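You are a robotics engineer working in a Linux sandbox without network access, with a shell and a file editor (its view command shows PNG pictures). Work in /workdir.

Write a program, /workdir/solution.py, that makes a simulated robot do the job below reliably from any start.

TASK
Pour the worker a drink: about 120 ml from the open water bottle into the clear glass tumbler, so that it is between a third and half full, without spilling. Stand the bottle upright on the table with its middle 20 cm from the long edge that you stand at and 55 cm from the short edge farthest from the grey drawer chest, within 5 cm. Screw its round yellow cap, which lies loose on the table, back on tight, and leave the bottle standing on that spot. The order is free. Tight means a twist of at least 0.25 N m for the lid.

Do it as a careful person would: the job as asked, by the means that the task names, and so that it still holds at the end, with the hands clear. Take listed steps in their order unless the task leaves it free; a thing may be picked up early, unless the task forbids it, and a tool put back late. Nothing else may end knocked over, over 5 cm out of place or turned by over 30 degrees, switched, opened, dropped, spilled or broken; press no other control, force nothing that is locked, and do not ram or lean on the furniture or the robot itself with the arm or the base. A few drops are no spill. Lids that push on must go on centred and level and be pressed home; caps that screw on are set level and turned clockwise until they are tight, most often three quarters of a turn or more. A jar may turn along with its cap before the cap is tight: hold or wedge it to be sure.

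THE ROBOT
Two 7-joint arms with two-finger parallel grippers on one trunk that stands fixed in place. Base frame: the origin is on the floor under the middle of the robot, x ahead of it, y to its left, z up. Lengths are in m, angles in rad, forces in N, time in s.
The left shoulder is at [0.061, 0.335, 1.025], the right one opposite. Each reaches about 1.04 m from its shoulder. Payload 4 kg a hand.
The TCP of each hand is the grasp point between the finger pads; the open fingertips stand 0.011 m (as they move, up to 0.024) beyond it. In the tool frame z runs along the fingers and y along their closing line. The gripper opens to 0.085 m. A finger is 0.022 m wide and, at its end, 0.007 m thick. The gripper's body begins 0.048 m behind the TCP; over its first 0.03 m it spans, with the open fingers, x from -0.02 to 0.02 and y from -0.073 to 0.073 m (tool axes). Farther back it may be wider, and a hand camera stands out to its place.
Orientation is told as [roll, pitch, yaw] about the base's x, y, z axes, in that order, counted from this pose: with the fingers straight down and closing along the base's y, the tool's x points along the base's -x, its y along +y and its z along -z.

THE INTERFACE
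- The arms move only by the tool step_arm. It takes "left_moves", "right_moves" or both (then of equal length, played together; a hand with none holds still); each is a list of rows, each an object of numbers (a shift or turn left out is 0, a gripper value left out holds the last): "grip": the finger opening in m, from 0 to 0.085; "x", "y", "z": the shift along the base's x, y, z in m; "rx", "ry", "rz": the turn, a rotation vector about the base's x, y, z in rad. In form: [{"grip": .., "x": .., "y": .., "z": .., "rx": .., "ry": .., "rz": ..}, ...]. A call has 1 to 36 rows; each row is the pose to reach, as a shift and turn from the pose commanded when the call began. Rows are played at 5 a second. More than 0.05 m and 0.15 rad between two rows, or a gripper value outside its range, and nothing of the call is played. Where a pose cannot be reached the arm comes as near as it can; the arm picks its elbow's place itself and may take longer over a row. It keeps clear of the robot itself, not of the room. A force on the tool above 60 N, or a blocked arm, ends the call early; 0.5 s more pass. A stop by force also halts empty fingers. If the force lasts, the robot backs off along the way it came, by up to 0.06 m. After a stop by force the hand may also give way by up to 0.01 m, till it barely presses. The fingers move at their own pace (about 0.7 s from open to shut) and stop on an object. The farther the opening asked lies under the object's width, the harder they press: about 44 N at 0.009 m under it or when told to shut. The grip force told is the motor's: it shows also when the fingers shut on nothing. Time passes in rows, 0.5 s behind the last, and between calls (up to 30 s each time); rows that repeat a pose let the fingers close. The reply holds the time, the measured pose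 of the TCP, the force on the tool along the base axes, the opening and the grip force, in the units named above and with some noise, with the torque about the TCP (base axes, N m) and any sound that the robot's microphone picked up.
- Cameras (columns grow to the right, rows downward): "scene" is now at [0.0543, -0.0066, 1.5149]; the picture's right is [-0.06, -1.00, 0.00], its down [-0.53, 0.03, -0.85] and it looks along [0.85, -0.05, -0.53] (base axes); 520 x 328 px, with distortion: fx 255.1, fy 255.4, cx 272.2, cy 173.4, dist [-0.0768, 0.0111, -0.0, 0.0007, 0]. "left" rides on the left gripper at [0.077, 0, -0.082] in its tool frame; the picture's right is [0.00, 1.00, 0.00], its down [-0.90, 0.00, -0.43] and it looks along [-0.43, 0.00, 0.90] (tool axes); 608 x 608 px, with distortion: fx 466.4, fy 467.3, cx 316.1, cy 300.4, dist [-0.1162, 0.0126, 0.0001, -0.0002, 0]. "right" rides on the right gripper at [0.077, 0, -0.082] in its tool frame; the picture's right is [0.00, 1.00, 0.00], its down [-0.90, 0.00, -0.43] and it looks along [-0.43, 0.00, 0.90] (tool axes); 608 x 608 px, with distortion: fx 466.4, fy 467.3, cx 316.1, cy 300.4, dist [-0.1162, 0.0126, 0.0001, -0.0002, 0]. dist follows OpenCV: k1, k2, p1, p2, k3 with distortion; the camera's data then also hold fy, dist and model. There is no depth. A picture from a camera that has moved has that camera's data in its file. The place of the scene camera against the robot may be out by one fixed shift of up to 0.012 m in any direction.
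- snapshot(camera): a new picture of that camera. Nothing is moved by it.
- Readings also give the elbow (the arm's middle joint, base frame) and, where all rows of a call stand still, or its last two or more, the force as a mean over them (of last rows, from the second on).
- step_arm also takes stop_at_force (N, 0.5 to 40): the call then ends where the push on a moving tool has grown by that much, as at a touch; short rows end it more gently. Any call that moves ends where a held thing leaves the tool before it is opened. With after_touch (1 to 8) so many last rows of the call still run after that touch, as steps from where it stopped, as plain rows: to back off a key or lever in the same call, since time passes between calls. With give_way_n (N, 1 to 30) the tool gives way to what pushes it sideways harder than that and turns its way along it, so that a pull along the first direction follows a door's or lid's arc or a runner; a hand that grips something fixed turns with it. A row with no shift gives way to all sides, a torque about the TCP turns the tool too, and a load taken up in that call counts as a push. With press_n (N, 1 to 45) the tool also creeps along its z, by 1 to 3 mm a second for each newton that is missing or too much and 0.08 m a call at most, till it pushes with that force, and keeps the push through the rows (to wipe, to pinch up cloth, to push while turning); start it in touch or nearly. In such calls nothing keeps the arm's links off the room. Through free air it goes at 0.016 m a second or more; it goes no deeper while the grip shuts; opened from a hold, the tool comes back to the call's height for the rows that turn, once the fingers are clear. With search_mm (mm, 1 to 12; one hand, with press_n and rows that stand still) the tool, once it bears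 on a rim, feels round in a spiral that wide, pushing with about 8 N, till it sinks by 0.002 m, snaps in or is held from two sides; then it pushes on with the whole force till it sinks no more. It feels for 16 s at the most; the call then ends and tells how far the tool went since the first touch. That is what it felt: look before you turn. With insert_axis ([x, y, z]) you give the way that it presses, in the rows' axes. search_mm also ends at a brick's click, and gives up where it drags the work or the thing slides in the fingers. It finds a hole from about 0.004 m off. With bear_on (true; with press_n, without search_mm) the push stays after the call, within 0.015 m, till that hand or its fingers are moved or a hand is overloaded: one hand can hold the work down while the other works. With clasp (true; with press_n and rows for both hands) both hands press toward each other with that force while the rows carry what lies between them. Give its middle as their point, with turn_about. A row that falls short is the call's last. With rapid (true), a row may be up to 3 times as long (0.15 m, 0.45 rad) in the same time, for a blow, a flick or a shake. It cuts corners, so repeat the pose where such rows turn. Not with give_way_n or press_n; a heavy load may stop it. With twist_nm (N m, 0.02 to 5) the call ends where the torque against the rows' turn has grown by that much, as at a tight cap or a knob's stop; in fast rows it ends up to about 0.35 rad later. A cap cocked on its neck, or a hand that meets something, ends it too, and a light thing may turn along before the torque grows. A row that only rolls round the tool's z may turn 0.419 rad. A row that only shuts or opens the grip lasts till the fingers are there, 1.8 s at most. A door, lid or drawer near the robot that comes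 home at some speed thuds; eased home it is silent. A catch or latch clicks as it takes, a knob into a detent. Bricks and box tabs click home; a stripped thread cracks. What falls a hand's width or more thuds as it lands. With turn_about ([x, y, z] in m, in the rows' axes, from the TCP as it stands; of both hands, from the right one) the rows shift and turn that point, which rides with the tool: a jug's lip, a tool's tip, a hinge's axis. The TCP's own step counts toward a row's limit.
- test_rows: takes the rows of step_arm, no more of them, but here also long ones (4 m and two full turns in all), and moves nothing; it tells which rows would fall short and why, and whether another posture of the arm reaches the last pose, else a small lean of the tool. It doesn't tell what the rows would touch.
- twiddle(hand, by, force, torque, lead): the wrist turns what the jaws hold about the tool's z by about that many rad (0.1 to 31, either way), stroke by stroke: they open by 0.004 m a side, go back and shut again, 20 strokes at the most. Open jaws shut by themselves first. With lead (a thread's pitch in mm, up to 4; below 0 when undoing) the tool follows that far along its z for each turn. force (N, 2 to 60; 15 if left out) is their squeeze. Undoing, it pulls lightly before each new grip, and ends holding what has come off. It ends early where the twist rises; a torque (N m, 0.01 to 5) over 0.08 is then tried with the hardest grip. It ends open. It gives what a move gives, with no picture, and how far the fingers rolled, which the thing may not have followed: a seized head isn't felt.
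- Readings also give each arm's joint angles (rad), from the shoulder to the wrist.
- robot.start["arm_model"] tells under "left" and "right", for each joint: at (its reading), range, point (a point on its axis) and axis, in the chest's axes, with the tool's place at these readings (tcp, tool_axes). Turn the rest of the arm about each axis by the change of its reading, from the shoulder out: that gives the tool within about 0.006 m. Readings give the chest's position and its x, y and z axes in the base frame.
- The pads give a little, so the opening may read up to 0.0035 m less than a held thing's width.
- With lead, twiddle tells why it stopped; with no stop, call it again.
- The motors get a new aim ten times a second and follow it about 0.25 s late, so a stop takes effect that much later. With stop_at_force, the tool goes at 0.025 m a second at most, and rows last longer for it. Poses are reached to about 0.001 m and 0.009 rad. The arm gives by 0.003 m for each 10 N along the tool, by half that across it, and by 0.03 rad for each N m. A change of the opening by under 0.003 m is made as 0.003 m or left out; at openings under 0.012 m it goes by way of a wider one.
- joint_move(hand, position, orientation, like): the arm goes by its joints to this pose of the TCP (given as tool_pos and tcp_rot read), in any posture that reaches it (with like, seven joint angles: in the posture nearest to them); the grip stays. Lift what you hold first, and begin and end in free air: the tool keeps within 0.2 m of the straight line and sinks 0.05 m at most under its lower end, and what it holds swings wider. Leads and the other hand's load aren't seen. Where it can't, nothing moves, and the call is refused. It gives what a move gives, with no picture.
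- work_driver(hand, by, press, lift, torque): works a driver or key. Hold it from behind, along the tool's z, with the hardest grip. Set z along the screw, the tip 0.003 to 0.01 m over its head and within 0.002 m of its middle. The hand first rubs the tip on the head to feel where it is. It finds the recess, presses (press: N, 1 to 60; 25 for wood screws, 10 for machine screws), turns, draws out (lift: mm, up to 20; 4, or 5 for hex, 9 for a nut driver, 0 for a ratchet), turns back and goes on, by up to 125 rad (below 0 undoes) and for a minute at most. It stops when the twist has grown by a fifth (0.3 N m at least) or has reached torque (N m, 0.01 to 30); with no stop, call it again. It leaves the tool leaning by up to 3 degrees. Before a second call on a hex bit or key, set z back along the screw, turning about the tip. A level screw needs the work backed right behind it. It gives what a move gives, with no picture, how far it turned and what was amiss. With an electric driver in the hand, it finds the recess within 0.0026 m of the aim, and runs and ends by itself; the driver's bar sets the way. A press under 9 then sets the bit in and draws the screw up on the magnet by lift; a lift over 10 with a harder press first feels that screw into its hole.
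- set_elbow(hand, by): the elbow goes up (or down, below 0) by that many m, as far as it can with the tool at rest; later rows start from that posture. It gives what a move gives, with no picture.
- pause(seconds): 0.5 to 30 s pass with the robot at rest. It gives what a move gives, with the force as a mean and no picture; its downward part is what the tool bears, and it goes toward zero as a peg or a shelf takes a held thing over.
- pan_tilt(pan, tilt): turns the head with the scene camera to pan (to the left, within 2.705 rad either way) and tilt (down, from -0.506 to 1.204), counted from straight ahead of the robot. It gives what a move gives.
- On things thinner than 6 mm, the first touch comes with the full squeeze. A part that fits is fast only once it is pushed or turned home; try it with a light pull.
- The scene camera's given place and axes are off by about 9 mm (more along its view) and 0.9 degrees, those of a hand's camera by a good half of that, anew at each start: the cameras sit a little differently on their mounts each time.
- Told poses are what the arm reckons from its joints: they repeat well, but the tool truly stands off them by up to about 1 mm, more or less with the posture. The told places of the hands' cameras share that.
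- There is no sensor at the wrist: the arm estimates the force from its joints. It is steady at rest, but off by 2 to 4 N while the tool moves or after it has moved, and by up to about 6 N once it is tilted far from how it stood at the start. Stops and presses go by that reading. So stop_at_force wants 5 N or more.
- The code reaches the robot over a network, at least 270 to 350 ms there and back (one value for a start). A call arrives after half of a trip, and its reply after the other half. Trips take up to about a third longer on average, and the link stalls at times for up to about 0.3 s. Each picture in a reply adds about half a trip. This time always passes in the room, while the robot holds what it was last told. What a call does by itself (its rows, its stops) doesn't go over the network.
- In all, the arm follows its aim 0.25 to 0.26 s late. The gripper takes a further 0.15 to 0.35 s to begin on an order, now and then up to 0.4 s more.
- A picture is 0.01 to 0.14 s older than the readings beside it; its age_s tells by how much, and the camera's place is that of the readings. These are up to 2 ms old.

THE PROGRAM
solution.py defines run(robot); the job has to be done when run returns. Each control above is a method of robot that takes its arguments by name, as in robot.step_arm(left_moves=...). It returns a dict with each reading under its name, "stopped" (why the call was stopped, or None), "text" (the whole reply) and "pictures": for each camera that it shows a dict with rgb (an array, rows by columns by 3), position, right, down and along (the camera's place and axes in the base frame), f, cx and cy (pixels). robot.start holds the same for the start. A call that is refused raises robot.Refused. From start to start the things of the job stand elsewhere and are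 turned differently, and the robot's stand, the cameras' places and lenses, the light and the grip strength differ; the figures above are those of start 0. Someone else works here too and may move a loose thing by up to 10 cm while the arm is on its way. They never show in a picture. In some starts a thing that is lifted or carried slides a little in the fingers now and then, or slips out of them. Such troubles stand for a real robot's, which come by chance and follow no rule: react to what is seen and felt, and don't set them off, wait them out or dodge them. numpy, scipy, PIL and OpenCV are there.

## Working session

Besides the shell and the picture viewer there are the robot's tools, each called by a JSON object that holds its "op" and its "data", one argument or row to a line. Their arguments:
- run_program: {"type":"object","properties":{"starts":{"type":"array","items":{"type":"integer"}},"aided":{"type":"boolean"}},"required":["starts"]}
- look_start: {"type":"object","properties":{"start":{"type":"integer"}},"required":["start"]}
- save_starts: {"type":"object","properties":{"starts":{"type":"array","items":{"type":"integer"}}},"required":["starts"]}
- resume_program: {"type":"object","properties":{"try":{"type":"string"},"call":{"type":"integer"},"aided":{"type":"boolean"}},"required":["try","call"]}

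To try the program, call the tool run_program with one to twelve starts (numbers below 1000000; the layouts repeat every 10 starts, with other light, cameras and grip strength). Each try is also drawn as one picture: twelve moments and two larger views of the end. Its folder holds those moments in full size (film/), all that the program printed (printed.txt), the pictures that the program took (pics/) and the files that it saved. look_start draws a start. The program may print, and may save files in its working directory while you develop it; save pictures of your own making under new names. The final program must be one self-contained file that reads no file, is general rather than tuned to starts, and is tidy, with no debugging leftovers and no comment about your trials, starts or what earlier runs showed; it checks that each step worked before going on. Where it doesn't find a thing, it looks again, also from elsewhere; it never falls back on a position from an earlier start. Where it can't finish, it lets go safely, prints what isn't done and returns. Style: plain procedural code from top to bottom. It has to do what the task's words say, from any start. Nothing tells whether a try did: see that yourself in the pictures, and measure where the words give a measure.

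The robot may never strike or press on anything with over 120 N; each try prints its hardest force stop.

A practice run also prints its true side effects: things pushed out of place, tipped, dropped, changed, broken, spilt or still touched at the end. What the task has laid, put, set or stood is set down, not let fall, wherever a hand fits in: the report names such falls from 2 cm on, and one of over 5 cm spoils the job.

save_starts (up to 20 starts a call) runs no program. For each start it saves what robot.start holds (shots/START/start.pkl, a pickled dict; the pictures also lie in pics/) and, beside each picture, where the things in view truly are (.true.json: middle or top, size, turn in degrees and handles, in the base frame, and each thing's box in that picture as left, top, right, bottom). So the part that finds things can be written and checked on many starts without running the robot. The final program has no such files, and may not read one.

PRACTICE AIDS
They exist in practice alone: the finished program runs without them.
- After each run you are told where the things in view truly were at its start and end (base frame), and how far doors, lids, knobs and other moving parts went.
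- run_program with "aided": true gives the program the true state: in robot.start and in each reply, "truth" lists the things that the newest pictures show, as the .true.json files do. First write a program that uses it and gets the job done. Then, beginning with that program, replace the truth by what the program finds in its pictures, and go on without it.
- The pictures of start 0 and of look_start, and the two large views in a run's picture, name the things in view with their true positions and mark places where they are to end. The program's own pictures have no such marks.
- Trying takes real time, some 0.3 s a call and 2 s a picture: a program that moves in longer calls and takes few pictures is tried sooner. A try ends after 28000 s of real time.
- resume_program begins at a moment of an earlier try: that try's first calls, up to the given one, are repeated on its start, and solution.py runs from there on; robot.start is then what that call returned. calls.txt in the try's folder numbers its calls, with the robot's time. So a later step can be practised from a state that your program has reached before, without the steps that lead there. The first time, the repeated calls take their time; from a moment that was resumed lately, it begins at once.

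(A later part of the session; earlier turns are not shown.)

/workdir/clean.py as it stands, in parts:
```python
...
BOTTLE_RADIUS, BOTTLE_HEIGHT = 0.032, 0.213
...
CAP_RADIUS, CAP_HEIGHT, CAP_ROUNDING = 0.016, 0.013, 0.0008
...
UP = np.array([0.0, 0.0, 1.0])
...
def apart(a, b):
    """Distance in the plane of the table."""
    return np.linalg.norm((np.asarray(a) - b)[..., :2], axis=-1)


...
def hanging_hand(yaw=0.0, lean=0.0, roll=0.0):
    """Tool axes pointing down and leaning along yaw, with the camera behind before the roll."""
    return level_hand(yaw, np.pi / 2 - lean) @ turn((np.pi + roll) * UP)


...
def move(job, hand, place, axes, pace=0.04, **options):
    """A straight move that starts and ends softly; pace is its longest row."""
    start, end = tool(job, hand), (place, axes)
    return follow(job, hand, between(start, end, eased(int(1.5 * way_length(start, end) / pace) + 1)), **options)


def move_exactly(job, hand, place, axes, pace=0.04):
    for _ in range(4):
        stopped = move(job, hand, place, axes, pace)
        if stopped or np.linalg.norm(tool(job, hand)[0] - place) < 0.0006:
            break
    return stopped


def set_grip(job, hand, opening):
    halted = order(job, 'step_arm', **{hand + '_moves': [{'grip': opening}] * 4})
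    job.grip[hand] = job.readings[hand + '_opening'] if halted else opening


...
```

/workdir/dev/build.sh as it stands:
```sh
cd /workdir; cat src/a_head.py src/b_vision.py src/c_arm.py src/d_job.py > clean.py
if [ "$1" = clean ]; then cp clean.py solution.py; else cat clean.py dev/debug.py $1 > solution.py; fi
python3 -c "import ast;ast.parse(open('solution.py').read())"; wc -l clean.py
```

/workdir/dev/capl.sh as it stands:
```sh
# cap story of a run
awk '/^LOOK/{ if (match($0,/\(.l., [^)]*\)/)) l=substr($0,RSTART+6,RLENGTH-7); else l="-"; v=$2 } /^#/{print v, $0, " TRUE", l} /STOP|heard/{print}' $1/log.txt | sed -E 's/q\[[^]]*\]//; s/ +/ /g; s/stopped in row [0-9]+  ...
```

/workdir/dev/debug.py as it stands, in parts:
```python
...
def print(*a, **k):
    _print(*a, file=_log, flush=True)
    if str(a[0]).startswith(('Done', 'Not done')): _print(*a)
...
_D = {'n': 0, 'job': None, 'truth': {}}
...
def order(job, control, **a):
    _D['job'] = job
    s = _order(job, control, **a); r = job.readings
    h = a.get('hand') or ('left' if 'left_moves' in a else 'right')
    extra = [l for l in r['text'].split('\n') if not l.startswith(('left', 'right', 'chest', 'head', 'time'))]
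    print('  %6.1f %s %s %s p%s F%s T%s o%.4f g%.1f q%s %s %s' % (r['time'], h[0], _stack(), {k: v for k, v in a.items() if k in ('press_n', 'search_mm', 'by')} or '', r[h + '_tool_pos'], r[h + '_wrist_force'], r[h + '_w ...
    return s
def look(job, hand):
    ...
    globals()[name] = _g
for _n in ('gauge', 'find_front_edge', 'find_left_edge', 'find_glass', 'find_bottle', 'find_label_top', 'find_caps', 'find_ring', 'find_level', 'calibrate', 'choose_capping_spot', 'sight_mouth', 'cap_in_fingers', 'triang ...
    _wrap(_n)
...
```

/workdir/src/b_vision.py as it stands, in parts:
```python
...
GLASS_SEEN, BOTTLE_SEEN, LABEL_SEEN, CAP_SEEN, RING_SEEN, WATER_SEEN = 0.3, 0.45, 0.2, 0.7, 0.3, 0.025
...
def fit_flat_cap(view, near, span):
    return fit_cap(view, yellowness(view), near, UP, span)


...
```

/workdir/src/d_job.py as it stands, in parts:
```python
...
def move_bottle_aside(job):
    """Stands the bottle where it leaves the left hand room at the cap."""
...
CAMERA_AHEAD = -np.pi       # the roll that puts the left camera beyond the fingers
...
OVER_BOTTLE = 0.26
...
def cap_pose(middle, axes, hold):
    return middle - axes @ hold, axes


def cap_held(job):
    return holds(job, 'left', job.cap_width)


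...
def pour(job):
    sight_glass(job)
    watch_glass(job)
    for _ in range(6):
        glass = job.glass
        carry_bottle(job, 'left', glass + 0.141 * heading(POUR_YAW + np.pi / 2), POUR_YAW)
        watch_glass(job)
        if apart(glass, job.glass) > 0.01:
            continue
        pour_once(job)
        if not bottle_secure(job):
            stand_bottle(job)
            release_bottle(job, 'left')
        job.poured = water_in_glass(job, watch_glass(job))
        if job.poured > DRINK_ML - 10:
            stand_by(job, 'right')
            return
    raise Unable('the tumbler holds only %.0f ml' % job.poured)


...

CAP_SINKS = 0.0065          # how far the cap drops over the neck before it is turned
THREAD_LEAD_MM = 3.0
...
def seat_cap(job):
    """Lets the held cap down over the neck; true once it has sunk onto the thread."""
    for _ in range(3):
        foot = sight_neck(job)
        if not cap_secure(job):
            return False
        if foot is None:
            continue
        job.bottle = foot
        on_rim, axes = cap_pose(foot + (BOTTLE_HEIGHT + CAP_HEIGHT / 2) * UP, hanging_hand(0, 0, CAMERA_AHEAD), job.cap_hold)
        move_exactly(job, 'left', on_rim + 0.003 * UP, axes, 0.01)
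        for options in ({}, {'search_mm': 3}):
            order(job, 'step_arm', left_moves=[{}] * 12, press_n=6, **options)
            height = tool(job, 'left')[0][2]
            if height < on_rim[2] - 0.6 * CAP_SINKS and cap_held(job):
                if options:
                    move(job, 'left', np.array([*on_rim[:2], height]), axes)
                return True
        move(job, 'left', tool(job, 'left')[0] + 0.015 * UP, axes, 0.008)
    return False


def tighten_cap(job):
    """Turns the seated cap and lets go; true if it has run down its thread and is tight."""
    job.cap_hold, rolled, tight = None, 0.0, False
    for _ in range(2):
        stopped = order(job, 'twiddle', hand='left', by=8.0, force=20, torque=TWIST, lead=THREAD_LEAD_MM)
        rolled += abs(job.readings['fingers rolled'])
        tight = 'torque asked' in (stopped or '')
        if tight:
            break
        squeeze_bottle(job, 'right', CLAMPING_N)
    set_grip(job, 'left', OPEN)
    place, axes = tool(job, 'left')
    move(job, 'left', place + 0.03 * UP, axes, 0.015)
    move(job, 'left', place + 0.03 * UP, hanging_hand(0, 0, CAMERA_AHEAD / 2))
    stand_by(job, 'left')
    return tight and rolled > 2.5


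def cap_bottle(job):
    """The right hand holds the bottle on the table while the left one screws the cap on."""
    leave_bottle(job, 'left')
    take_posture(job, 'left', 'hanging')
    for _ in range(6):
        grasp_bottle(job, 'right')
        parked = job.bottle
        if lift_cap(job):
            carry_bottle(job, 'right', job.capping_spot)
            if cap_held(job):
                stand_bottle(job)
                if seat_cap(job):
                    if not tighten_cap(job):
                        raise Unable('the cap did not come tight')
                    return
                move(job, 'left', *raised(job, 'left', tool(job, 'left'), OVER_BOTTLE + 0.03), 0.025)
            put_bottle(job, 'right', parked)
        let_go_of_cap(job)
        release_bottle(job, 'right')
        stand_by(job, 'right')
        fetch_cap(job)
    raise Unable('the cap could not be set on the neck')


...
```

```bash
cd /workdir; sh dev/capl.sh runs/019_start27 | cut -c1-190
```

```text
v005 # sight_cap True cap [0.7212 0.1689 0.7565] top [0. 0. 1.] hold None TRUE [0.72, 0.17, 0.756], 0, -90.0
v006 # pick_cap True cap [0.7212 0.1689 0.7565] top [0. 0. 1.] hold [-0.0003 0. 0.0194] TRUE [0.72, 0.17, 0.756], 0, -90.0
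v006 # bring_cap None cap [0.6762 0.2061 0.7565] top [ 0.005 -0.0102 0.9999] hold None TRUE [0.72, 0.17, 0.756], 0, -90.0
v009 # sight_cap True cap [0.6759 0.2052 0.7565] top [0. 0. 1.] hold None TRUE [0.675, 0.206, 0.756], 0, -88.0
 145.8 l pour/carry_bottle/grasp_bottle/squeeze_bottle/set_grip p[0.7046, -0.1326, 0.8353] F[0.2, 2.5, 0.8] T-0.39 o0.0609 g4.6 STOP (left hand): the held thing left the tool
 148.5 l pour/carry_bottle/grasp_bottle/squeeze_bottle/set_grip p[0.7047, -0.1327, 0.8355] F[-0.4, 3.2, 1.1] T-0.43 o0.0609 g0.5 STOP (left hand): the held thing left the tool
 279.4 r cap_bottle/grasp_bottle/squeeze_bottle/set_grip p[0.7034, 0.0471, 0.8351] F[-1.2, 2.9, 1.3] T-0.32 o0.0609 g4.9 STOP (right hand): the held thing left the tool
 282.0 r cap_bottle/grasp_bottle/squeeze_bottle/set_grip p[0.7033, 0.0468, 0.8355] F[-1.1, 2.8, 0.7] T-0.26 o0.0595 g7.8 STOP (right hand): the held thing left the tool
v065 # sight_cap True cap [0.6758 0.2051 0.7565] top [0. 0. 1.] hold None TRUE [0.675, 0.206, 0.756], 0, -88.0
v066 # pick_cap True cap [0.6758 0.2051 0.7565] top [0. 0. 1.] hold [ 0.0001 -0. 0.0199] TRUE [0.675, 0.206, 0.756], 0, -88.0
 320.1 l cap_bottle/lift_cap/move p[0.6772, 0.2065, 1.0086] F[0.6, 1.7, 2.4] T0.01 o0.0206 g0.1 STOP (left hand): the held thing left the tool
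v067 # lift_cap False cap [0.6758 0.2051 0.7565] top [0.002 0. 1. ] hold [ 0.0001 -0. 0.0199] TRUE [0.674, 0.205, 0.782], 0, -88.0
v068 # sight_cap False cap [0.6509 0.1614 0.7565] top [0.002 0. 1. ] hold None TRUE [0.65, 0.161, 0.756], 0, -80.0
v071 # sight_cap True cap [0.6507 0.1604 0.7565] top [0. 0. 1.] hold None TRUE [0.65, 0.161, 0.756], 0, -80.0
v072 # pick_cap True cap [0.6507 0.1604 0.7565] top [0. 0. 1.] hold [0.0006 0. 0.0199] TRUE [0.65, 0.161, 0.756], 0, -80.0
v072 # bring_cap None cap [0.6762 0.2067 0.7565] top [-0.0051 0.0051 1. ] hold None TRUE [0.65, 0.161, 0.756], 0, -80.0
v075 # sight_cap True cap [0.6763 0.2063 0.7565] top [0. 0. 1.] hold None TRUE [0.675, 0.207, 0.756], 0, -75.0
v081 # sight_cap True cap [0.6766 0.2063 0.7565] top [0. 0. 1.] hold None TRUE [0.675, 0.207, 0.756], 0, -75.0
v082 # pick_cap True cap [0.6766 0.2063 0.7565] top [0. 0. 1.] hold [-0.0003 0. 0.0197] TRUE [0.675, 0.207, 0.756], 0, -75.0
v084 # lift_cap True cap [0.6766 0.2063 0.7565] top [ 0.001 -0.008 1. ] hold [-0.0003 0. 0.0197] TRUE [0.675, 0.207, 1.021], 0, -75.0
v102 # sight_cap True cap [0.6799 0.2044 0.7565] top [0. 0. 1.] hold None TRUE [0.679, 0.205, 0.756], 0, -79.0
v108 # sight_cap True cap [0.6798 0.2044 0.7565] top [0. 0. 1.] hold None TRUE [0.679, 0.205, 0.756], 0, -79.0
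v109 # pick_cap True cap [0.6798 0.2044 0.7565] top [0. 0. 1.] hold [-0.0003 0. 0.0194] TRUE [0.679, 0.205, 0.756], 0, -79.0
v111 # lift_cap False cap [0.6798 0.2044 0.7565] top [-0.008 -0.007 0.9999] hold [-0.0003 0. 0.0194] TRUE [0.676, 0.206, 1.024], 0, -79.0
v114 # sight_cap True cap [0.676 0.2063 0.7565] top [0. 0. 1.] hold None TRUE [0.675, 0.207, 0.756], 0, -79.0
 681.8 r cap_bottle/grasp_bottle/squeeze_bottle/set_grip p[0.7074, 0.0474, 0.8357] F[-1.1, 3.0, 0.7] T-0.25 o0.0581 g7.0 STOP (right hand): the held thing left the tool
v120 # sight_cap True cap [0.6759 0.2062 0.7565] top [0. 0. 1.] hold None TRUE [0.675, 0.207, 0.756], 0, -79.0
v121 # pick_cap True cap [0.6759 0.2062 0.7565] top [0. 0. 1.] hold [0.0009 0. 0.0186] TRUE [0.675, 0.207, 0.756], 0, -79.0
 723.7 l cap_bottle/lift_cap/move p[0.676, 0.2057, 1.0398] F[-0.1, 0.5, 1.1] T0.06 o0.0231 g0.1 STOP (left hand): the held thing left the tool
v122 # lift_cap False cap [0.6759 0.2062 0.7565] top [ 0.001 -0. 1. ] hold [0.0009 0. 0.0186] TRUE [0.675, 0.207, 0.782], 0, -79.0
v123 # sight_cap False cap [0.6038 0.1894 0.7565] top [ 0.001 -0. 1. ] hold None TRUE [0.603, 0.188, 0.756], 180, -72.0
v126 # sight_cap True cap [0.604 0.1875 0.7597] top [-0. -0. -1.] hold None TRUE [0.603, 0.188, 0.756], 180, -72.0
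v127 # pick_cap True cap [0.604 0.1875 0.7597] top [-0. -0. -1.] hold [-0.0003 0. 0.0203] TRUE [0.603, 0.188, 0.756], 180, -72.0
 776.0 l cap_bottle/fetch_cap/bring_cap/carry_cap_low/travel/move p[0.6775, 0.2058, 0.8108] F[1.4, 0.3, 1.5] T-0.13 o0.0231 g0.0 STOP (left hand): the held thing left the tool
v127 # bring_cap None cap [0.6772 0.2059 0.7565] top [ 0.0006 0.0029 -1. ] hold None TRUE [0.603, 0.188, 0.756], 180, -72.0
v130 # sight_cap True cap [0.68 0.2061 0.7594] top [-0. -0. -1.] hold None TRUE [0.679, 0.207, 0.756], 180, -65.0
v131 # pick_cap True cap [0.68 0.2061 0.7594] top [-0. -0. -1.] hold [-0.007 0. 0.0222] TRUE [0.679, 0.207, 0.756], 180, -65.0
v131 # tip_cap_over None cap [0.6771 0.2067 0.766 ] top [0.9541 0.2995 0.0033] hold None TRUE [0.679, 0.207, 0.756], 180, -65.0
v134 # sight_cap True cap [0.6803 0.208 0.766 ] top [ 0.9239 0.3827 -0. ] hold None TRUE [0.68, 0.209, 0.766], 90, 110.0
v135 # pick_cap True cap [0.6803 0.208 0.766 ] top [ 0.9239 0.3827 -0. ] hold [-0.0003 0. 0.0175] TRUE [0.68, 0.209, 0.766], 90, 110.0
v135 # bring_cap None cap [0.6776 0.2057 0.766 ] top [-0.9793 0.2025 -0. ] hold None TRUE [0.68, 0.209, 0.766], 90, 110.0
v138 # sight_cap True cap [0.6921 0.2009 0.7565] top [0. 0. 1.] hold None TRUE [0.691, 0.202, 0.756], 0, -108.0
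 937.8 r cap_bottle/grasp_bottle/squeeze_bottle/set_grip p[0.7075, 0.0466, 0.8342] F[-1.1, 3.1, 0.4] T-0.35 o0.0592 g1.3 STOP (right hand): the held thing left the tool
v144 # sight_cap True cap [0.6926 0.2006 0.7565] top [0. 0. 1.] hold None TRUE [0.691, 0.202, 0.756], 0, -108.0
v145 # pick_cap True cap [0.6926 0.2006 0.7565] top [0. 0. 1.] hold [-0.0002 0. 0.0197] TRUE [0.691, 0.202, 0.756], 0, -108.0
 978.0 l cap_bottle/lift_cap/move p[0.6775, 0.2063, 1.0395] F[1.8, 0.2, -0.6] T-0.01 o0.0231 g0.0 STOP (left hand): the held thing left the tool
v146 # lift_cap False cap [0.6926 0.2006 0.7565] top [ 0. -0. 1.] hold [-0.0002 0. 0.0197] TRUE [0.691, 0.201, 0.781], 0, -108.0
v149 # sight_cap True cap [0.6726 0.2066 0.7592] top [-0. -0. -1.] hold None TRUE [0.671, 0.208, 0.756], 180, -96.0
v150 # pick_cap True cap [0.6726 0.2066 0.7592] top [-0. -0. -1.] hold [-0.0072 -0. 0.022 ] TRUE [0.671, 0.208, 0.756], 180, -96.0
v150 # tip_cap_over None cap [0.6768 0.2065 0.766 ] top [ 0.9571 0.2896 -0.0008] hold None TRUE [0.671, 0.208, 0.756], 180, -96.0
v153 # sight_cap True cap [0.6785 0.2054 0.766 ] top [ 0.9659 0.2588 -0. ] hold None TRUE [0.678, 0.206, 0.766], 90, 106.0
v154 # pick_cap True cap [0.6785 0.2054 0.766 ] top [ 0.9659 0.2588 -0. ] hold [-0. -0. 0.0175] TRUE [0.678, 0.206, 0.766], 90, 106.0
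v154 # bring_cap None cap [0.6772 0.2062 0.766 ] top [-0.9785 0.2063 -0.003 ] hold None TRUE [0.678, 0.206, 0.766], 90, 106.0
v157 # sight_cap True cap [0.6796 0.2064 0.766 ] top [-0.9659 0.2588 -0. ] hold None TRUE [0.678, 0.207, 0.766], 90, -101.0
 1142.1 l cap_bottle/fetch_cap/tip_cap_over/pick_cap/move p[0.659, 0.2122, 0.8003] F[-0.9, 2.2, 2.3] T-0.4 o0.0203 g0.1 STOP (left hand): the held thing left the tool
v158 # pick_cap False cap [0.6795 0.2068 0.766 ] top [-0.9659 0.2588 -0. ] hold None TRUE [0.678, 0.207, 0.766], 90, -101.0
v158 # tip_cap_over None cap [0.6795 0.2068 0.766 ] top [-0.9659 0.2588 -0. ] hold None TRUE [0.678, 0.207, 0.766], 90, -101.0
v161 # sight_cap True cap [0.6695 0.2133 0.7565] top [0. 0. 1.] hold None TRUE [0.668, 0.214, 0.756], 0, -113.0
 1190.6 r cap_bottle/grasp_bottle/squeeze_bottle/set_grip p[0.71, 0.0471, 0.8351] F[-0.5, 2.6, 2.0] T-0.28 o0.0581 g6.1 STOP (right hand): the held thing left the tool
v167 # sight_cap True cap [0.6692 0.2134 0.7565] top [0. 0. 1.] hold None TRUE [0.668, 0.214, 0.756], 0, -113.0
v168 # pick_cap True cap [0.6692 0.2134 0.7565] top [0. 0. 1.] hold [-0. 0. 0.0192] TRUE [0.668, 0.214, 0.756], 0, -113.0
v170 # lift_cap True cap [0.6692 0.2134 0.7565] top [-0. -0. 1.] hold [-0. 0. 0.0192] TRUE [0.676, 0.206, 1.023], 0, -109.0
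 1267.6 r cap_bottle/carry_bottle/grasp_bottle/squeeze_bottle/set_grip p[0.6823, 0.209, 0.8347] F[-0.6, 2.7, -0.1] T-0.25 o0.0588 g2.1 STOP (right hand): the held thing left the tool
 1324.3 l cap_bottle/tighten_cap {'by': 8.0} p[0.6768, 0.206, 0.9776] F[1.9, 2.3, -0.5] T0.0 o0.0476 g0.0 STOP the twist at the wrist rose to the torque asked for ['fingers rolled: 4.538', '
```

```bash
cd /workdir; python3 dev/s.py runs/019_start24 14 110 | grep -v "pour_once\|look_from" | cut -c1-150 | head -80
```

```text
v014 l sight_bottle  (w,[0.82,-0.01,0.856],0,-90.0) = bottle ([ 0.8216,-0.0107],1.0855)
v015 l sight_bottle  (w,[0.82,-0.01,0.856],0,-90.0) = bottle ([ 0.8201,-0.0107],1.4663)
v016 l grasp_bottle  (w,[0.82,-0.01,0.857],0,-90.0) = label_top (-0.0024,0.4000)
v017 l bottle_secure  (w,[0.82,-0.01,0.881],0,-90.0) = label_top (-0.0030,0.4000)
v018 l bottle_secure  (w,[0.806,-0.04,0.881],0,-87.0) = label_top (-0.0030,0.4000)
v019 l bottle_secure  (w,[0.792,-0.071,0.881],0,-84.0) = label_top (-0.0019,0.4000)
v020 l bottle_secure  (w,[0.778,-0.1,0.882],0,-82.0) = label_top (-0.0024,0.4000)
v021 l bottle_secure  (w,[0.765,-0.131,0.883],0,-78.0) = label_top (-0.0024,0.4000)
v022 r watch_glass  (t,[0.729,-0.269,0.796],0,18.0) = gauge [ 0.7307 -0.2682 0.75 ] [-0.5 1.6 0.1 -0.9 -0.3 -0. ] 0.34s
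v023 l bottle_secure 14.9 (w,[0.761,-0.143,0.889],15,-78.0) = label_top (-0.0024,0.4000)
v024 l bottle_secure 30.2 (w,[0.758,-0.158,0.888],30,-78.0) = label_top (-0.0039,0.4000)
v025 l bottle_secure 45.0 (w,[0.753,-0.175,0.88],45,-75.0) = label_top (-0.0029,0.4000)
v049 l bottle_secure  (w,[0.766,-0.132,0.884],0,-83.0) = label_top (-0.0030,0.4000)
v050 r watch_glass  (t,[0.729,-0.269,0.796],0,18.0) = gauge [ 0.7311 -0.2681 0.75 ] [-0.5 1.6 0.1 -0.9 -0.3 -0. ] 0.29s = level (0.0467,0.0560)
v051 l bottle_secure  (w,[0.766,-0.131,0.883],1,-83.0) = label_top (-0.0014,0.4000)
v052 l bottle_secure  (w,[0.77,-0.098,0.883],1,-83.0) = label_top (-0.0029,0.4000)
v053 l bottle_secure  (w,[0.775,-0.065,0.882],1,-85.0) = label_top (-0.0035,0.4000)
v054 l bottle_secure  (w,[0.781,-0.032,0.882],1,-86.0) = label_top (-0.0019,0.4000)
v055 l bottle_secure  (w,[0.785,0.001,0.882],1,-86.0) = label_top (-0.0034,0.4000)
v056 l bottle_secure  (w,[0.791,0.034,0.881],1,-87.0) = label_top (-0.0024,0.4000)
v057 l bottle_secure  (w,[0.795,0.068,0.881],1,-87.0) = label_top (-0.0025,0.4000)
v058 l bottle_secure  (w,[0.8,0.1,0.878],1,-92.0) = label_top (-0.0079,0.4000)
v059 l sight_bottle  (w,[0.803,0.099,0.856],0,-92.0) = bottle ([0.8049,0.0984],1.1010)
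v060 l sight_bottle  (w,[0.803,0.099,0.856],0,-92.0) = bottle ([0.8039,0.0984],1.4434)
v061 l grasp_bottle  (w,[0.804,0.098,0.857],0,-91.0) = label_top (-0.0015,0.3883)
v062 l bottle_secure  (w,[0.804,0.098,0.881],0,-91.0) = label_top (-0.0024,0.3970)
v063 l bottle_secure  (w,[0.802,0.101,0.882],0,-92.0) = label_top (-0.0009,0.3975)
v064 l sight_bottle  (w,[0.802,0.101,0.856],0,-92.0) = bottle ([0.8037,0.0998],1.0683)
v065 r sight_bottle  (w,[0.802,0.101,0.856],0,-92.0) = bottle ([0.8022,0.0993],1.0019)
v066 r sight_bottle  (w,[0.802,0.101,0.856],0,-92.0) = bottle ([0.8052,0.1008],1.4622)
v067 r grasp_bottle  (w,[0.804,0.1,0.857],0,-93.0) = label_top (0.0040,0.3212)
 # sight_cap True cap [0.6852 0.2477 0.7565] top [0. 0. 1.] hold None
v071 l pick_cap  (l,[0.684,0.249,0.756],0,-89.0)
 # pick_cap True cap [0.6852 0.2477 0.7565] top [0. 0. 1.] hold [-0.0004 -0. 0.0195]
v072 l cap_in_fingers  (l,[0.685,0.248,0.781],0,-89.0) = cap_in_fingers 0.0003 1.58s
v073 l cap_in_fingers  (l,[0.686,0.248,1.02],0,-80.0) = cap_in_fingers 0.0006 1.66s
 # lift_cap True cap [0.6852 0.2477 0.7565] top [0. 0.001 1. ] hold [-0.0004 -0. 0.0195]
v074 r bottle_secure  (w,[0.804,0.1,0.881],0,-93.0) = label_top (0.0034,0.3191)
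v075 r bottle_secure  (w,[0.784,0.125,0.881],1,-91.0) = label_top (0.0040,0.3232)
v076 r bottle_secure  (w,[0.765,0.149,0.881],0,-89.0) = label_top (0.0040,0.3233)
v077 r bottle_secure  (w,[0.744,0.174,0.882],0,-87.0) = label_top (0.0049,0.3377)
v078 r bottle_secure  (w,[0.725,0.2,0.882],0,-85.0) = label_top (0.0039,0.3320)
v079 r bottle_secure  (w,[0.706,0.224,0.882],0,-83.0) = label_top (0.0030,0.3562)
v080 r bottle_secure  (w,[0.686,0.25,0.882],0,-81.0) = label_top (0.0044,0.3492)
v081 l sight_neck  (w,[0.686,0.25,0.857],0,-81.0) = ring ([0.6866,0.2486,0.9505],0.8140)
v082 l sight_neck  (w,[0.686,0.25,0.857],0,-81.0) = ring ([0.6876,0.2491,0.9505],0.8870) = calibrate [0.6867 0.249 0.9505] ('mount',[-0.9914,0.3322,3.
v083 l cap_in_fingers  (l,[0.687,0.249,0.993],1,-79.0) = cap_in_fingers -0.0022 2.26s = seat_cap False 25.50s
v084 r bottle_secure  (w,[0.686,0.249,0.88],0,-82.0) = label_top (0.0045,0.3219)
v085 r bottle_secure  (w,[0.705,0.224,0.881],0,-83.0) = label_top (0.0039,0.3366)
v086 r bottle_secure  (w,[0.726,0.199,0.881],0,-85.0) = label_top (0.0034,0.3241)
v087 r bottle_secure  (w,[0.745,0.175,0.88],0,-87.0) = label_top (0.0039,0.3186)
v088 r bottle_secure  (w,[0.764,0.15,0.881],0,-89.0) = label_top (0.0040,0.3344)
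v089 r bottle_secure  (w,[0.784,0.125,0.881],0,-91.0) = label_top (0.0034,0.3465)
v090 r bottle_secure  (w,[0.803,0.1,0.881],0,-93.0) = label_top (0.0034,0.3465)
 # sight_cap True cap [0.6886 0.2481 0.7565] top [0. 0. 1.] hold None
v094 r sight_bottle  (w,[0.803,0.1,0.856],0,-93.0) = bottle ([0.8034,0.0991],0.9730)
v095 r sight_bottle  (w,[0.803,0.1,0.856],0,-93.0) = bottle ([0.8059,0.1006],1.4186)
  483.1 r squeeze_bottle/set_grip p[0.806,0.101,0.8356] F[2.0,5.5,0.7] T-0.68 o0.0621 g6.5 STOP stopped in row 4 (right hand): the held thing left the
v096 r grasp_bottle  (w,[0.805,0.1,0.857],0,-94.0) = label_top (0.0034,0.3235)
 # sight_cap True cap [0.6887 0.248 0.7565] top [0. 0. 1.] hold None
v100 l pick_cap  (l,[0.687,0.249,0.756],0,-79.0)
 # pick_cap True cap [0.6887 0.248 0.7565] top [0. 0. 1.] hold [0.0003 0. 0.02 ]
v101 l cap_in_fingers  (l,[0.688,0.248,0.782],0,-79.0) = cap_in_fingers -0.0002 1.23s
v102 l cap_in_fingers  (l,[0.685,0.249,1.021],1,-79.0) = cap_in_fingers 0.0001 1.46s
 # lift_cap True cap [0.6887 0.248 0.7565] top [-0.007 -0.013 0.9999] hold [0.0003 0. 0.02 ]
v103 r bottle_secure  (w,[0.805,0.1,0.881],0,-94.0) = label_top (0.0034,0.3113)
v104 r bottle_secure  (w,[0.785,0.125,0.881],0,-92.0) = label_top (0.0040,0.3193)
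v105 r bottle_secure  (w,[0.766,0.149,0.881],0,-90.0) = label_top (0.0029,0.3226)
v106 r bottle_secure  (w,[0.746,0.174,0.882],0,-88.0) = label_top (0.0040,0.3171)
v107 r bottle_secure  (w,[0.726,0.199,0.882],0,-87.0) = label_top (0.0030,0.3166)
v108 r bottle_secure  (w,[0.706,0.224,0.882],0,-85.0) = label_top (0.0034,0.3170)
v109 r bottle_secure  (w,[0.686,0.249,0.881],0,-83.0) = label_top (0.0045,0.3215)
v110 l sight_neck  (w,[0.687,0.25,0.857],0,-83.0) = ring ([0.6872,0.2483,0.9505],0.8230)
```

```bash
cd /workdir; python3 - <<'E'
def sub(path, a, b):
    s=open(path).read(); assert s.count(a)==1, (path, a, s.count(a)); open(path,'w').write(s.replace(a,b))
D='src/d_job.py'
sub(D,'''        on_rim, axes = cap_pose(foot + (BOTTLE_HEIGHT + CAP_HEIGHT / 2) * UP, hanging_hand(0, 0, CAMERA_AHEAD), job.cap_hold)
        move_exactly(job, 'left', on_rim + 0.003 * UP, axes, 0.01)
''','''        on_rim, axes = cap_pose(foot + CAP_ON_RIM * UP, hanging_hand(0, 0, CAMERA_AHEAD), job.cap_hold)
        if move_exactly(job, 'left', on_rim + 0.003 * UP, axes, 0.01) or not cap_held(job):
            return False
''')
sub(D,"CAP_SINKS = 0.0065          #","CAP_ON_RIM = BOTTLE_HEIGHT + CAP_HEIGHT / 2\nCAP_SINKS = 0.0065          #")
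sub(D,'''def tighten_cap(job):''','''def retake_cap(job):
    """Centres and grips a cap that has slipped out onto the neck; false if it doesn't lie there."""
    if cap_held(job):
        return False
    seated = job.bottle + (CAP_ON_RIM - CAP_SINKS) * UP
    set_grip(job, 'left', job.cap_width + 0.024)
    move(job, 'left', job.bottle + OVER_BOTTLE * UP, hanging_hand(0, 0, CAMERA_AHEAD), 0.02)
    if fit_flat_cap(look(job, 'left'), seated, 0.01)[1] < CAP_SEEN:
        return False
    for roll in (CAMERA_AHEAD + 1.5, CAMERA_AHEAD):
        set_grip(job, 'left', job.cap_width + 0.018)
        move_exactly(job, 'left', *cap_pose(seated, hanging_hand(0, 0, roll), job.cap_hold))
        set_grip(job, 'left', job.cap_width - 0.009)
    order(job, 'step_arm', left_moves=[{}] * 12, press_n=6)
    return cap_held(job)


def tighten_cap(job):''')
sub(D,"                if seat_cap(job):","                if seat_cap(job) or retake_cap(job):")
sub(D,"""    for _ in range(6):
        grasp_bottle(job, 'right')""","""    for _ in range(12):
        grasp_bottle(job, 'right')""")
sub('dev/debug.py',"'tighten_cap', 'seat_cap')","'tighten_cap', 'seat_cap', 'retake_cap')")
E
cat > dev/e8.py <<'E'

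_LAY = {0:(0.714,-0.185),1:(0.655,-0.247),2:(0.701,-0.227),3:(0.708,-0.262),4:(0.729,-0.269),5:(0.702,-0.18),6:(0.68,-0.129),7:(0.613,-0.33),8:(0.69,-0.19),9:(0.615,-0.17)}
_run = run
def run(robot):
    t = [t for t in robot.start['truth'] if t['name'] == 'tumbler'][0]['centre']
    lay = min(_LAY, key=lambda k: apart(np.array(_LAY[k]), t[:2])); _D['lay'] = lay
    print('# SCENARIO', lay)
    _run(robot)
_SHIFT = {0: dict(bottle=(0.07, 0.07), cap=(-0.06, -0.07), glass=(0.0, -0.1)),
          1: dict(bottle=(0.1, 0.0), cap=(0.0, 0.1), glass=(0.07, 0.07)),
          2: dict(bottle=(-0.02, -0.09), cap=(0.08, -0.05), glass=(-0.09, 0.03)),
          6: dict(bottle=(-0.08, 0.05), cap=(-0.09, 0.03), glass=(0.09, -0.04))}
_fetch = fetch_cap
def fetch_cap(job):
    if not _D.get('f'):
        _D['f'] = 1
        if _D['lay'] in _SHIFT: job.cap = job.cap + [*_SHIFT[_D['lay']]['cap'], 0]
        if _D['lay'] in (3, 9): move_bottle_aside(job)
    _fetch(job)
_pour = pour
def pour(job):
    if _D['lay'] in _SHIFT: job.glass = job.glass + [*_SHIFT[_D['lay']]['glass'], 0]
    _pour(job)
_grasp = grasp_bottle
def grasp_bottle(job, hand):
    if _D['lay'] in _SHIFT and not _D.get(hand):
        _D[hand] = 1; job.bottle = job.bottle + [*_SHIFT[_D['lay']]['bottle'], 0]
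    _grasp(job, hand)
_neck = sight_neck
def sight_neck(job):
    foot = _neck(job)
    if not _D.get('n1') and foot is not None and _D['lay'] in (0, 1, 2, 3, 9, 6):
        _D['n1'] = 1; job.bottle = foot
        off = {0: (0, 0, 0.02), 1: (0.002, 0, 0.004), 2: (0, 0.003, 0.01), 3: (-0.003, -0.003, 0.002), 9: (0.001, 0.001, 0.015), 6: (0.012, 0.0, 0.02)}[_D['lay']]
        p, ax = cap_pose(foot + CAP_ON_RIM * UP, hanging_hand(0, 0, CAMERA_AHEAD), job.cap_hold)
        move_exactly(job, 'left', p + off, ax); set_grip(job, 'left', 0.04)
        print('# DROPPED', off)
    return foot
E
sh dev/build.sh dev/e8.py
```

```text
1394 clean.py
```

{"op": "run_program", "data": {
  "starts": [0,41,32,23,29,16],
  "aided": true
}}

```text
start 0: the program ran to its end; ended at 574 s after 287 calls; force stops 0; side effects: none; picture: runs/020_start0/film.png
truly, at the start (base frame, m): water bottle middle [0.803, -0.036, 0.856], turned 128.0 degrees; tumbler middle [0.714, -0.185, 0.796], turned -122.0 degrees; table marking spot top [0.85, 0.23, 0.75], turned -90.0 degrees
truly, at the end (base frame, m): water bottle middle [0.789, 0.098, 0.856], turned 135.0 degrees; tumbler middle [0.714, -0.185, 0.796], turned -122.0 degrees; table marking spot top [0.85, 0.23, 0.75], turned -90.0 degrees; lid middle [0.789, 0.098, 0.96], turned 2.0 degrees; left marking template middle [0.665, 0.375, 0.759], turned -5.0 degrees; left insole middle [0.701, 0.397, 0.755], turned -3.0 degrees; pen middle [0.674, 0.158, 0.755], turned -63.0 degrees
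Done: about 121 ml poured, the cap is tight and the bottle is on its spot.

start 41: the program ran to its end; ended at 533 s after 286 calls; force stops 0; side effects: none; picture: runs/020_start41/film.png
truly, at the start (base frame, m): water bottle middle [0.715, 0.009, 0.856], turned 100.0 degrees; tumbler middle [0.655, -0.247, 0.796], turned 76.0 degrees; table marking spot top [0.75, 0.23, 0.75], turned -90.0 degrees; pen middle [0.574, 0.158, 0.755], turned -63.0 degrees; left marking template middle [0.565, 0.375, 0.759], turned -5.0 degrees
truly, at the end (base frame, m): water bottle middle [0.693, 0.102, 0.856], turned 109.0 degrees; tumbler middle [0.655, -0.247, 0.796], turned 76.0 degrees; table marking spot top [0.75, 0.23, 0.75], turned -90.0 degrees; lid middle [0.693, 0.102, 0.96], turned 2.0 degrees; left marking template middle [0.565, 0.375, 0.759], turned -5.0 degrees; left insole middle [0.601, 0.397, 0.755], turned -3.0 degrees; pen middle [0.574, 0.158, 0.755], turned -63.0 degrees; marked left insole middle [0.889, -0.203, 0.818], turned 177.0 degrees; marked left insole middle [0.895, -0.206, 0.824], turned 176.0 degrees; left insole middle [0.643, 0.521, 0.791], turned 0.0 degrees; marked left insole middle [0.882, -0.196, 0.805], turned -179.0 degrees; left insole middle [0.637, 0.523, 0.785], turned 0.0 degrees; marked left insole middle [0.895, -0.201, 0.812], turned 177.0 degrees; left insole middle [0.636, 0.539, 0.78], turned -2.0 degrees; marked left insole middle [0.896, -0.193, 0.799], turned -180.0 degrees; marked left insole middle [0.891, -0.191, 0.793], turned -179.0 degrees
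Done: about 118 ml poured, the cap is tight and the bottle is on its spot.

start 32: the program ran to its end; ended at 660 s after 334 calls; force stops 0; side effects: bottle tipped; spilled 17 ml or g; pen was pushed out of place; something was spilt; picture: runs/020_start32/film.png
truly, at the start (base frame, m): water bottle middle [0.771, -0.048, 0.856], turned -174.0 degrees; tumbler middle [0.701, -0.227, 0.796], turned -118.0 degrees; table marking spot top [0.8, 0.23, 0.75], turned -90.0 degrees
truly, at the end (base frame, m): water bottle middle [0.747, -0.034, 0.782], turned -177.0 degrees; tumbler middle [0.701, -0.227, 0.796], turned -118.0 degrees; table marking spot top [0.8, 0.23, 0.75], turned -90.0 degrees; left marking template middle [0.615, 0.375, 0.759], turned -5.0 degrees; pen middle [0.578, 0.168, 0.755], turned -118.0 degrees; left insole middle [0.651, 0.397, 0.755], turned -3.0 degrees; lid middle [0.682, 0.252, 0.756], turned 138.0 degrees; left insole middle [0.693, 0.521, 0.791], turned 0.0 degrees; left insole middle [0.687, 0.523, 0.785], turned 0.0 degrees
Not done: screw the cap on, stand the bottle on its spot (not found: bottle).

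start 23: the program ran to its end; ended at 1042 s after 527 calls; force stops 0; side effects: none; picture: runs/020_start23/film.png
truly, at the start (base frame, m): water bottle middle [0.772, -0.044, 0.856], turned 133.0 degrees; tumbler middle [0.708, -0.262, 0.796], turned -158.0 degrees; table marking spot top [0.8, 0.23, 0.75], turned -90.0 degrees
truly, at the end (base frame, m): water bottle middle [0.751, 0.1, 0.856], turned 136.0 degrees; tumbler middle [0.708, -0.262, 0.796], turned -158.0 degrees; table marking spot top [0.8, 0.23, 0.75], turned -90.0 degrees; lid middle [0.751, 0.1, 0.96], turned 100.0 degrees; left marking template middle [0.615, 0.375, 0.759], turned -5.0 degrees; left insole middle [0.651, 0.397, 0.755], turned -3.0 degrees; pen middle [0.624, 0.158, 0.755], turned -63.0 degrees; left insole middle [0.693, 0.521, 0.791], turned 0.0 degrees; left insole middle [0.687, 0.523, 0.785], turned 0.0 degrees
Done: about 124 ml poured, the cap is tight and the bottle is on its spot.

start 29: the program ran to its end; ended at 652 s after 338 calls; force stops 0; side effects: none; picture: runs/020_start29/film.png
truly, at the start (base frame, m): water bottle middle [0.714, 0.015, 0.856], turned 69.0 degrees; tumbler middle [0.615, -0.17, 0.796], turned -35.0 degrees; table marking spot top [0.75, 0.28, 0.75], turned -90.0 degrees; pen middle [0.574, 0.208, 0.755], turned -63.0 degrees
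truly, at the end (base frame, m): water bottle middle [0.709, 0.142, 0.856], turned 77.0 degrees; tumbler middle [0.615, -0.17, 0.796], turned -35.0 degrees; table marking spot top [0.75, 0.28, 0.75], turned -90.0 degrees; lid middle [0.711, 0.144, 0.964], turned -87.0 degrees; left marking template middle [0.565, 0.425, 0.759], turned -5.0 degrees; pen middle [0.574, 0.208, 0.755], turned -63.0 degrees; left insole middle [0.601, 0.447, 0.755], turned -3.0 degrees; left insole middle [0.643, 0.571, 0.791], turned 0.0 degrees; left insole middle [0.637, 0.573, 0.785], turned 0.0 degrees
Not done: screw the cap on, stand the bottle on its spot (not found: cap).

start 16: the program ran to its end; ended at 1047 s after 546 calls; force stops 0; side effects: none; picture: runs/020_start16/film.png
truly, at the start (base frame, m): water bottle middle [0.765, 0.019, 0.856], turned 100.0 degrees; tumbler middle [0.68, -0.129, 0.796], turned -80.0 degrees; table marking spot top [0.8, 0.28, 0.75], turned -90.0 degrees; pen middle [0.624, 0.208, 0.755], turned -63.0 degrees
truly, at the end (base frame, m): water bottle middle [0.749, 0.144, 0.856], turned 109.0 degrees; tumbler middle [0.68, -0.129, 0.796], turned -80.0 degrees; table marking spot top [0.8, 0.28, 0.75], turned -90.0 degrees; lid middle [0.749, 0.144, 0.96], turned -135.0 degrees; left marking template middle [0.615, 0.425, 0.759], turned -5.0 degrees; pen middle [0.624, 0.208, 0.755], turned -63.0 degrees; left insole middle [0.651, 0.447, 0.755], turned -3.0 degrees
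Done: about 118 ml poured, the cap is tight and the bottle is on its spot.
```

```bash
cd /workdir; for r in runs/020*; do echo == $r; grep -h "DROPPED\|retake_cap\b.*s$\|= retake\|tighten_cap {" $r/log.txt | sed -E 's/q\[[^]]*\]//' | cut -c1-260;  grep "^LOOK.*retake" $r/log.txt | grep -o "^LOOK v[0-9]*\|('l'.*"; done; python3 dev/s.py runs/020_start32 58 200 | grep -v "look_from\|bottle_secure" | cut -c1-220 | head -60
```

```text
== runs/020_start0
# DROPPED (0, 0, 0.02)
    = retake_cap True  57.00s
   532.1 l cap_bottle/tighten_cap {'by': 8.0} p[0.6808, 0.2387, 0.9808] F[0.3, -2.0, 2.4] T-0.01 o0.0462 g0.0  STOP the twist at the wrist rose to the torque asked for ['fingers rolled: 4.276', 'strokes: 4', 'stopped: the twist at the wrist rose to the torque 
LOOK v088
('l', [0.685, 0.243, 0.964], 31, -78.0)]
== runs/020_start16
# DROPPED (0.012, 0.0, 0.02)
    = retake_cap False  5.59s
  1009.8 l cap_bottle/tighten_cap {'by': 8.0} p[0.6861, 0.2927, 0.9796] F[2.2, 0.1, -1.5] T-0.24 o0.0477 g0.0  STOP the twist at the wrist rose to the torque asked for ['fingers rolled: 4.538', 'strokes: 4', 'stopped: the twist at the wrist rose to the torque 
LOOK v114
('l', [0.937, 0.379, 0.766], 91, -105.0)]
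== runs/020_start23
# DROPPED (-0.003, -0.003, 0.002)
    = retake_cap False  6.65s
  1005.1 l cap_bottle/tighten_cap {'by': 8.0} p[0.6815, 0.2503, 0.9801] F[1.8, 0.4, 1.8] T0.07 o0.0463 g0.0  STOP the twist at the wrist rose to the torque asked for ['fingers rolled: 4.538', 'strokes: 4', 'stopped: the twist at the wrist rose to the torque as
LOOK v090
('l', [0.634, 0.191, 0.861], 180, -40.0)]
== runs/020_start29
# DROPPED (0.001, 0.001, 0.015)
    = retake_cap False  6.05s
LOOK v087
('l', [0.683, 0.318, 0.964], 27, -80.0)]
== runs/020_start32
# DROPPED (0, 0.003, 0.01)
    = retake_cap False  38.89s
LOOK v081
('l', [0.679, 0.255, 0.966], 16, -87.0)]
== runs/020_start41
# DROPPED (0.002, 0, 0.004)
    = retake_cap True  53.13s
   492.7 l cap_bottle/tighten_cap {'by': 8.0} p[0.6794, 0.2815, 0.9799] F[1.7, 0.5, 0.5] T0.02 o0.0464 g0.0  STOP the twist at the wrist rose to the torque asked for ['fingers rolled: 4.538', 'strokes: 4', 'stopped: the twist at the wrist rose to the torque as
LOOK v089
('l', [0.685, 0.286, 0.964], 27, -77.0)]

v062 l sight_bottle  (w,[0.752,0.102,0.856],0,-163.0) = bottle ([0.7521,0.1006],0.8503)
v063 r sight_bottle  (w,[0.752,0.102,0.856],0,-163.0) = bottle ([0.7536,0.1026],1.1961)
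v064 r sight_bottle  (w,[0.752,0.102,0.856],0,-163.0) = bottle ([0.7526,0.1031],1.1222)
v065 r sight_bottle  (w,[0.752,0.102,0.856],0,-163.0) = bottle ([0.7536,0.1041],1.4271)
v066 r grasp_bottle  (w,[0.752,0.102,0.857],0,-163.0) = label_top (0.0005,0.3382)
 # sight_cap True cap [0.6803 0.2524 0.7565] top [0. 0. 1.] hold None
v070 l pick_cap  (l,[0.682,0.252,0.756],0,-88.0)
 # pick_cap True cap [0.6803 0.2524 0.7565] top [0. 0. 1.] hold [0. 0. 0.0192]
v071 l cap_in_fingers  (l,[0.681,0.252,0.782],0,-88.0) = cap_in_fingers -0.0001 1.18s
v072 l cap_in_fingers  (l,[0.682,0.253,1.022],1,-88.0) = cap_in_fingers 0.0006 1.35s
 # lift_cap True cap [0.6803 0.2524 0.7565] top [ 0.011 -0.01 0.9999] hold [0. 0. 0.0192]
v079 l sight_neck  (w,[0.679,0.251,0.857],0,-151.0) = ring ([0.6776,0.2517,0.9505],0.7557)
v080 l sight_neck  (w,[0.679,0.251,0.857],0,-151.0) = ring ([0.6774,0.2515,0.9505],0.9168) = calibrate [0.6776 0.2515 0.9505] ('mount',[ 1.7285,-2.209 ,4.4982,0.9823,0.8229,0.0061])
 # DROPPED (0,0.003,0.01) = seat_cap False 22.14s
v081 l retake_cap  (l,[0.679,0.255,0.966],16,-87.0)
  401.1 l retake_cap/set_grip p[0.6788,0.2516,0.9824] F[-0.6,-1.6,0.0] T0.1 o0.0504 g0.0 ['heard: thud,thud'] = retake_cap False 38.89s
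  415.9 l cap_bottle/move p[0.6772,0.2525,1.0357] F[0.4,-0.8,-0.2] T0.08 o0.0232 g0.0 STOP stopped in row 4 (left hand): the held thing left the tool; the commanded pose is now the measured one ['stopped in row 4 (left h
 # sight_cap False cap None top [ 0.011 -0.01 0.9999] hold None
v091 l look_round  (w,[0.752,0.103,0.856],0,-162.0) (t,[0.701,-0.227,0.796],0,-118.0)
v092 r look_round  (w,[0.752,0.103,0.856],0,-162.0) (t,[0.701,-0.227,0.796],0,-118.0) = caps [([0.9122,0.0593,0.7565],0.9810),([0.5421,0.3543,0.766 ],0.6028)] = caps [([0.9139,0.0541,0.7565],0.9839),([ 0.8458,-0.5662,0.7
 # sight_cap True cap [0.911 0.0541 0.7565] top [0. 0. 1.] hold None
v096 l pick_cap  (l,[0.912,0.054,0.756],0,93.0)
 # pick_cap True cap [0.911 0.0541 0.7565] top [0. 0. 1.] hold [-0.006 -0. 0.0227]
 # bring_cap None cap [0.6807 0.2522 0.7565] top [0.0011 0.0005 1. ] hold None
 # sight_cap True cap [0.6802 0.2522 0.7565] top [0. 0. 1.] hold None
v100 r sight_bottle  (w,[0.747,-0.034,0.782],90,-177.0) = bottle ([0.6754,0.2258],0.1941)
v101 l look_round  (w,[0.747,-0.034,0.782],90,-177.0) (t,[0.701,-0.227,0.796],0,-118.0)
v102 r look_round  (w,[0.747,-0.034,0.782],90,-177.0) (t,[0.701,-0.227,0.796],0,-118.0) (l,[0.682,0.252,0.756],0,138.0) = bottle ([0.9126,0.5433],0.1927) = bottle ([ 1.0384,-0.304 ],0.3317)
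v103 l look_round  (w,[0.747,-0.034,0.782],90,-177.0) (t,[0.701,-0.227,0.796],0,-118.0) (l,[0.682,0.252,0.756],0,138.0)
v104 r look_round  (w,[0.747,-0.034,0.782],90,-177.0) (t,[0.701,-0.227,0.796],0,-118.0) (l,[0.682,0.252,0.756],0,138.0) = bottle ([ 1.0898,-0.0899],0.1750) = bottle ([ 1.0302,-0.296 ],0.3111)
v105 l look_round  (w,[0.747,-0.034,0.782],90,-177.0) (t,[0.701,-0.227,0.796],0,-118.0)
v106 r look_round  (w,[0.747,-0.034,0.782],90,-177.0) (t,[0.701,-0.227,0.796],0,-118.0) (l,[0.682,0.252,0.756],0,138.0) = bottle ([0.9052,0.5715],0.2659) = bottle ([ 1.0311,-0.2863],0.3410)
v107 l look_round  (w,[0.747,-0.034,0.782],90,-177.0) (t,[0.701,-0.227,0.796],0,-118.0)
v108 r look_round  (w,[0.747,-0.034,0.782],90,-177.0) (t,[0.701,-0.227,0.796],0,-118.0) (l,[0.682,0.252,0.756],0,138.0) = bottle ([0.8917,0.5553],0.2021) = bottle ([ 1.0317,-0.3091],0.3786)
 Not done: screw the cap on,stand the bottle on its spot (not found: bottle).
```

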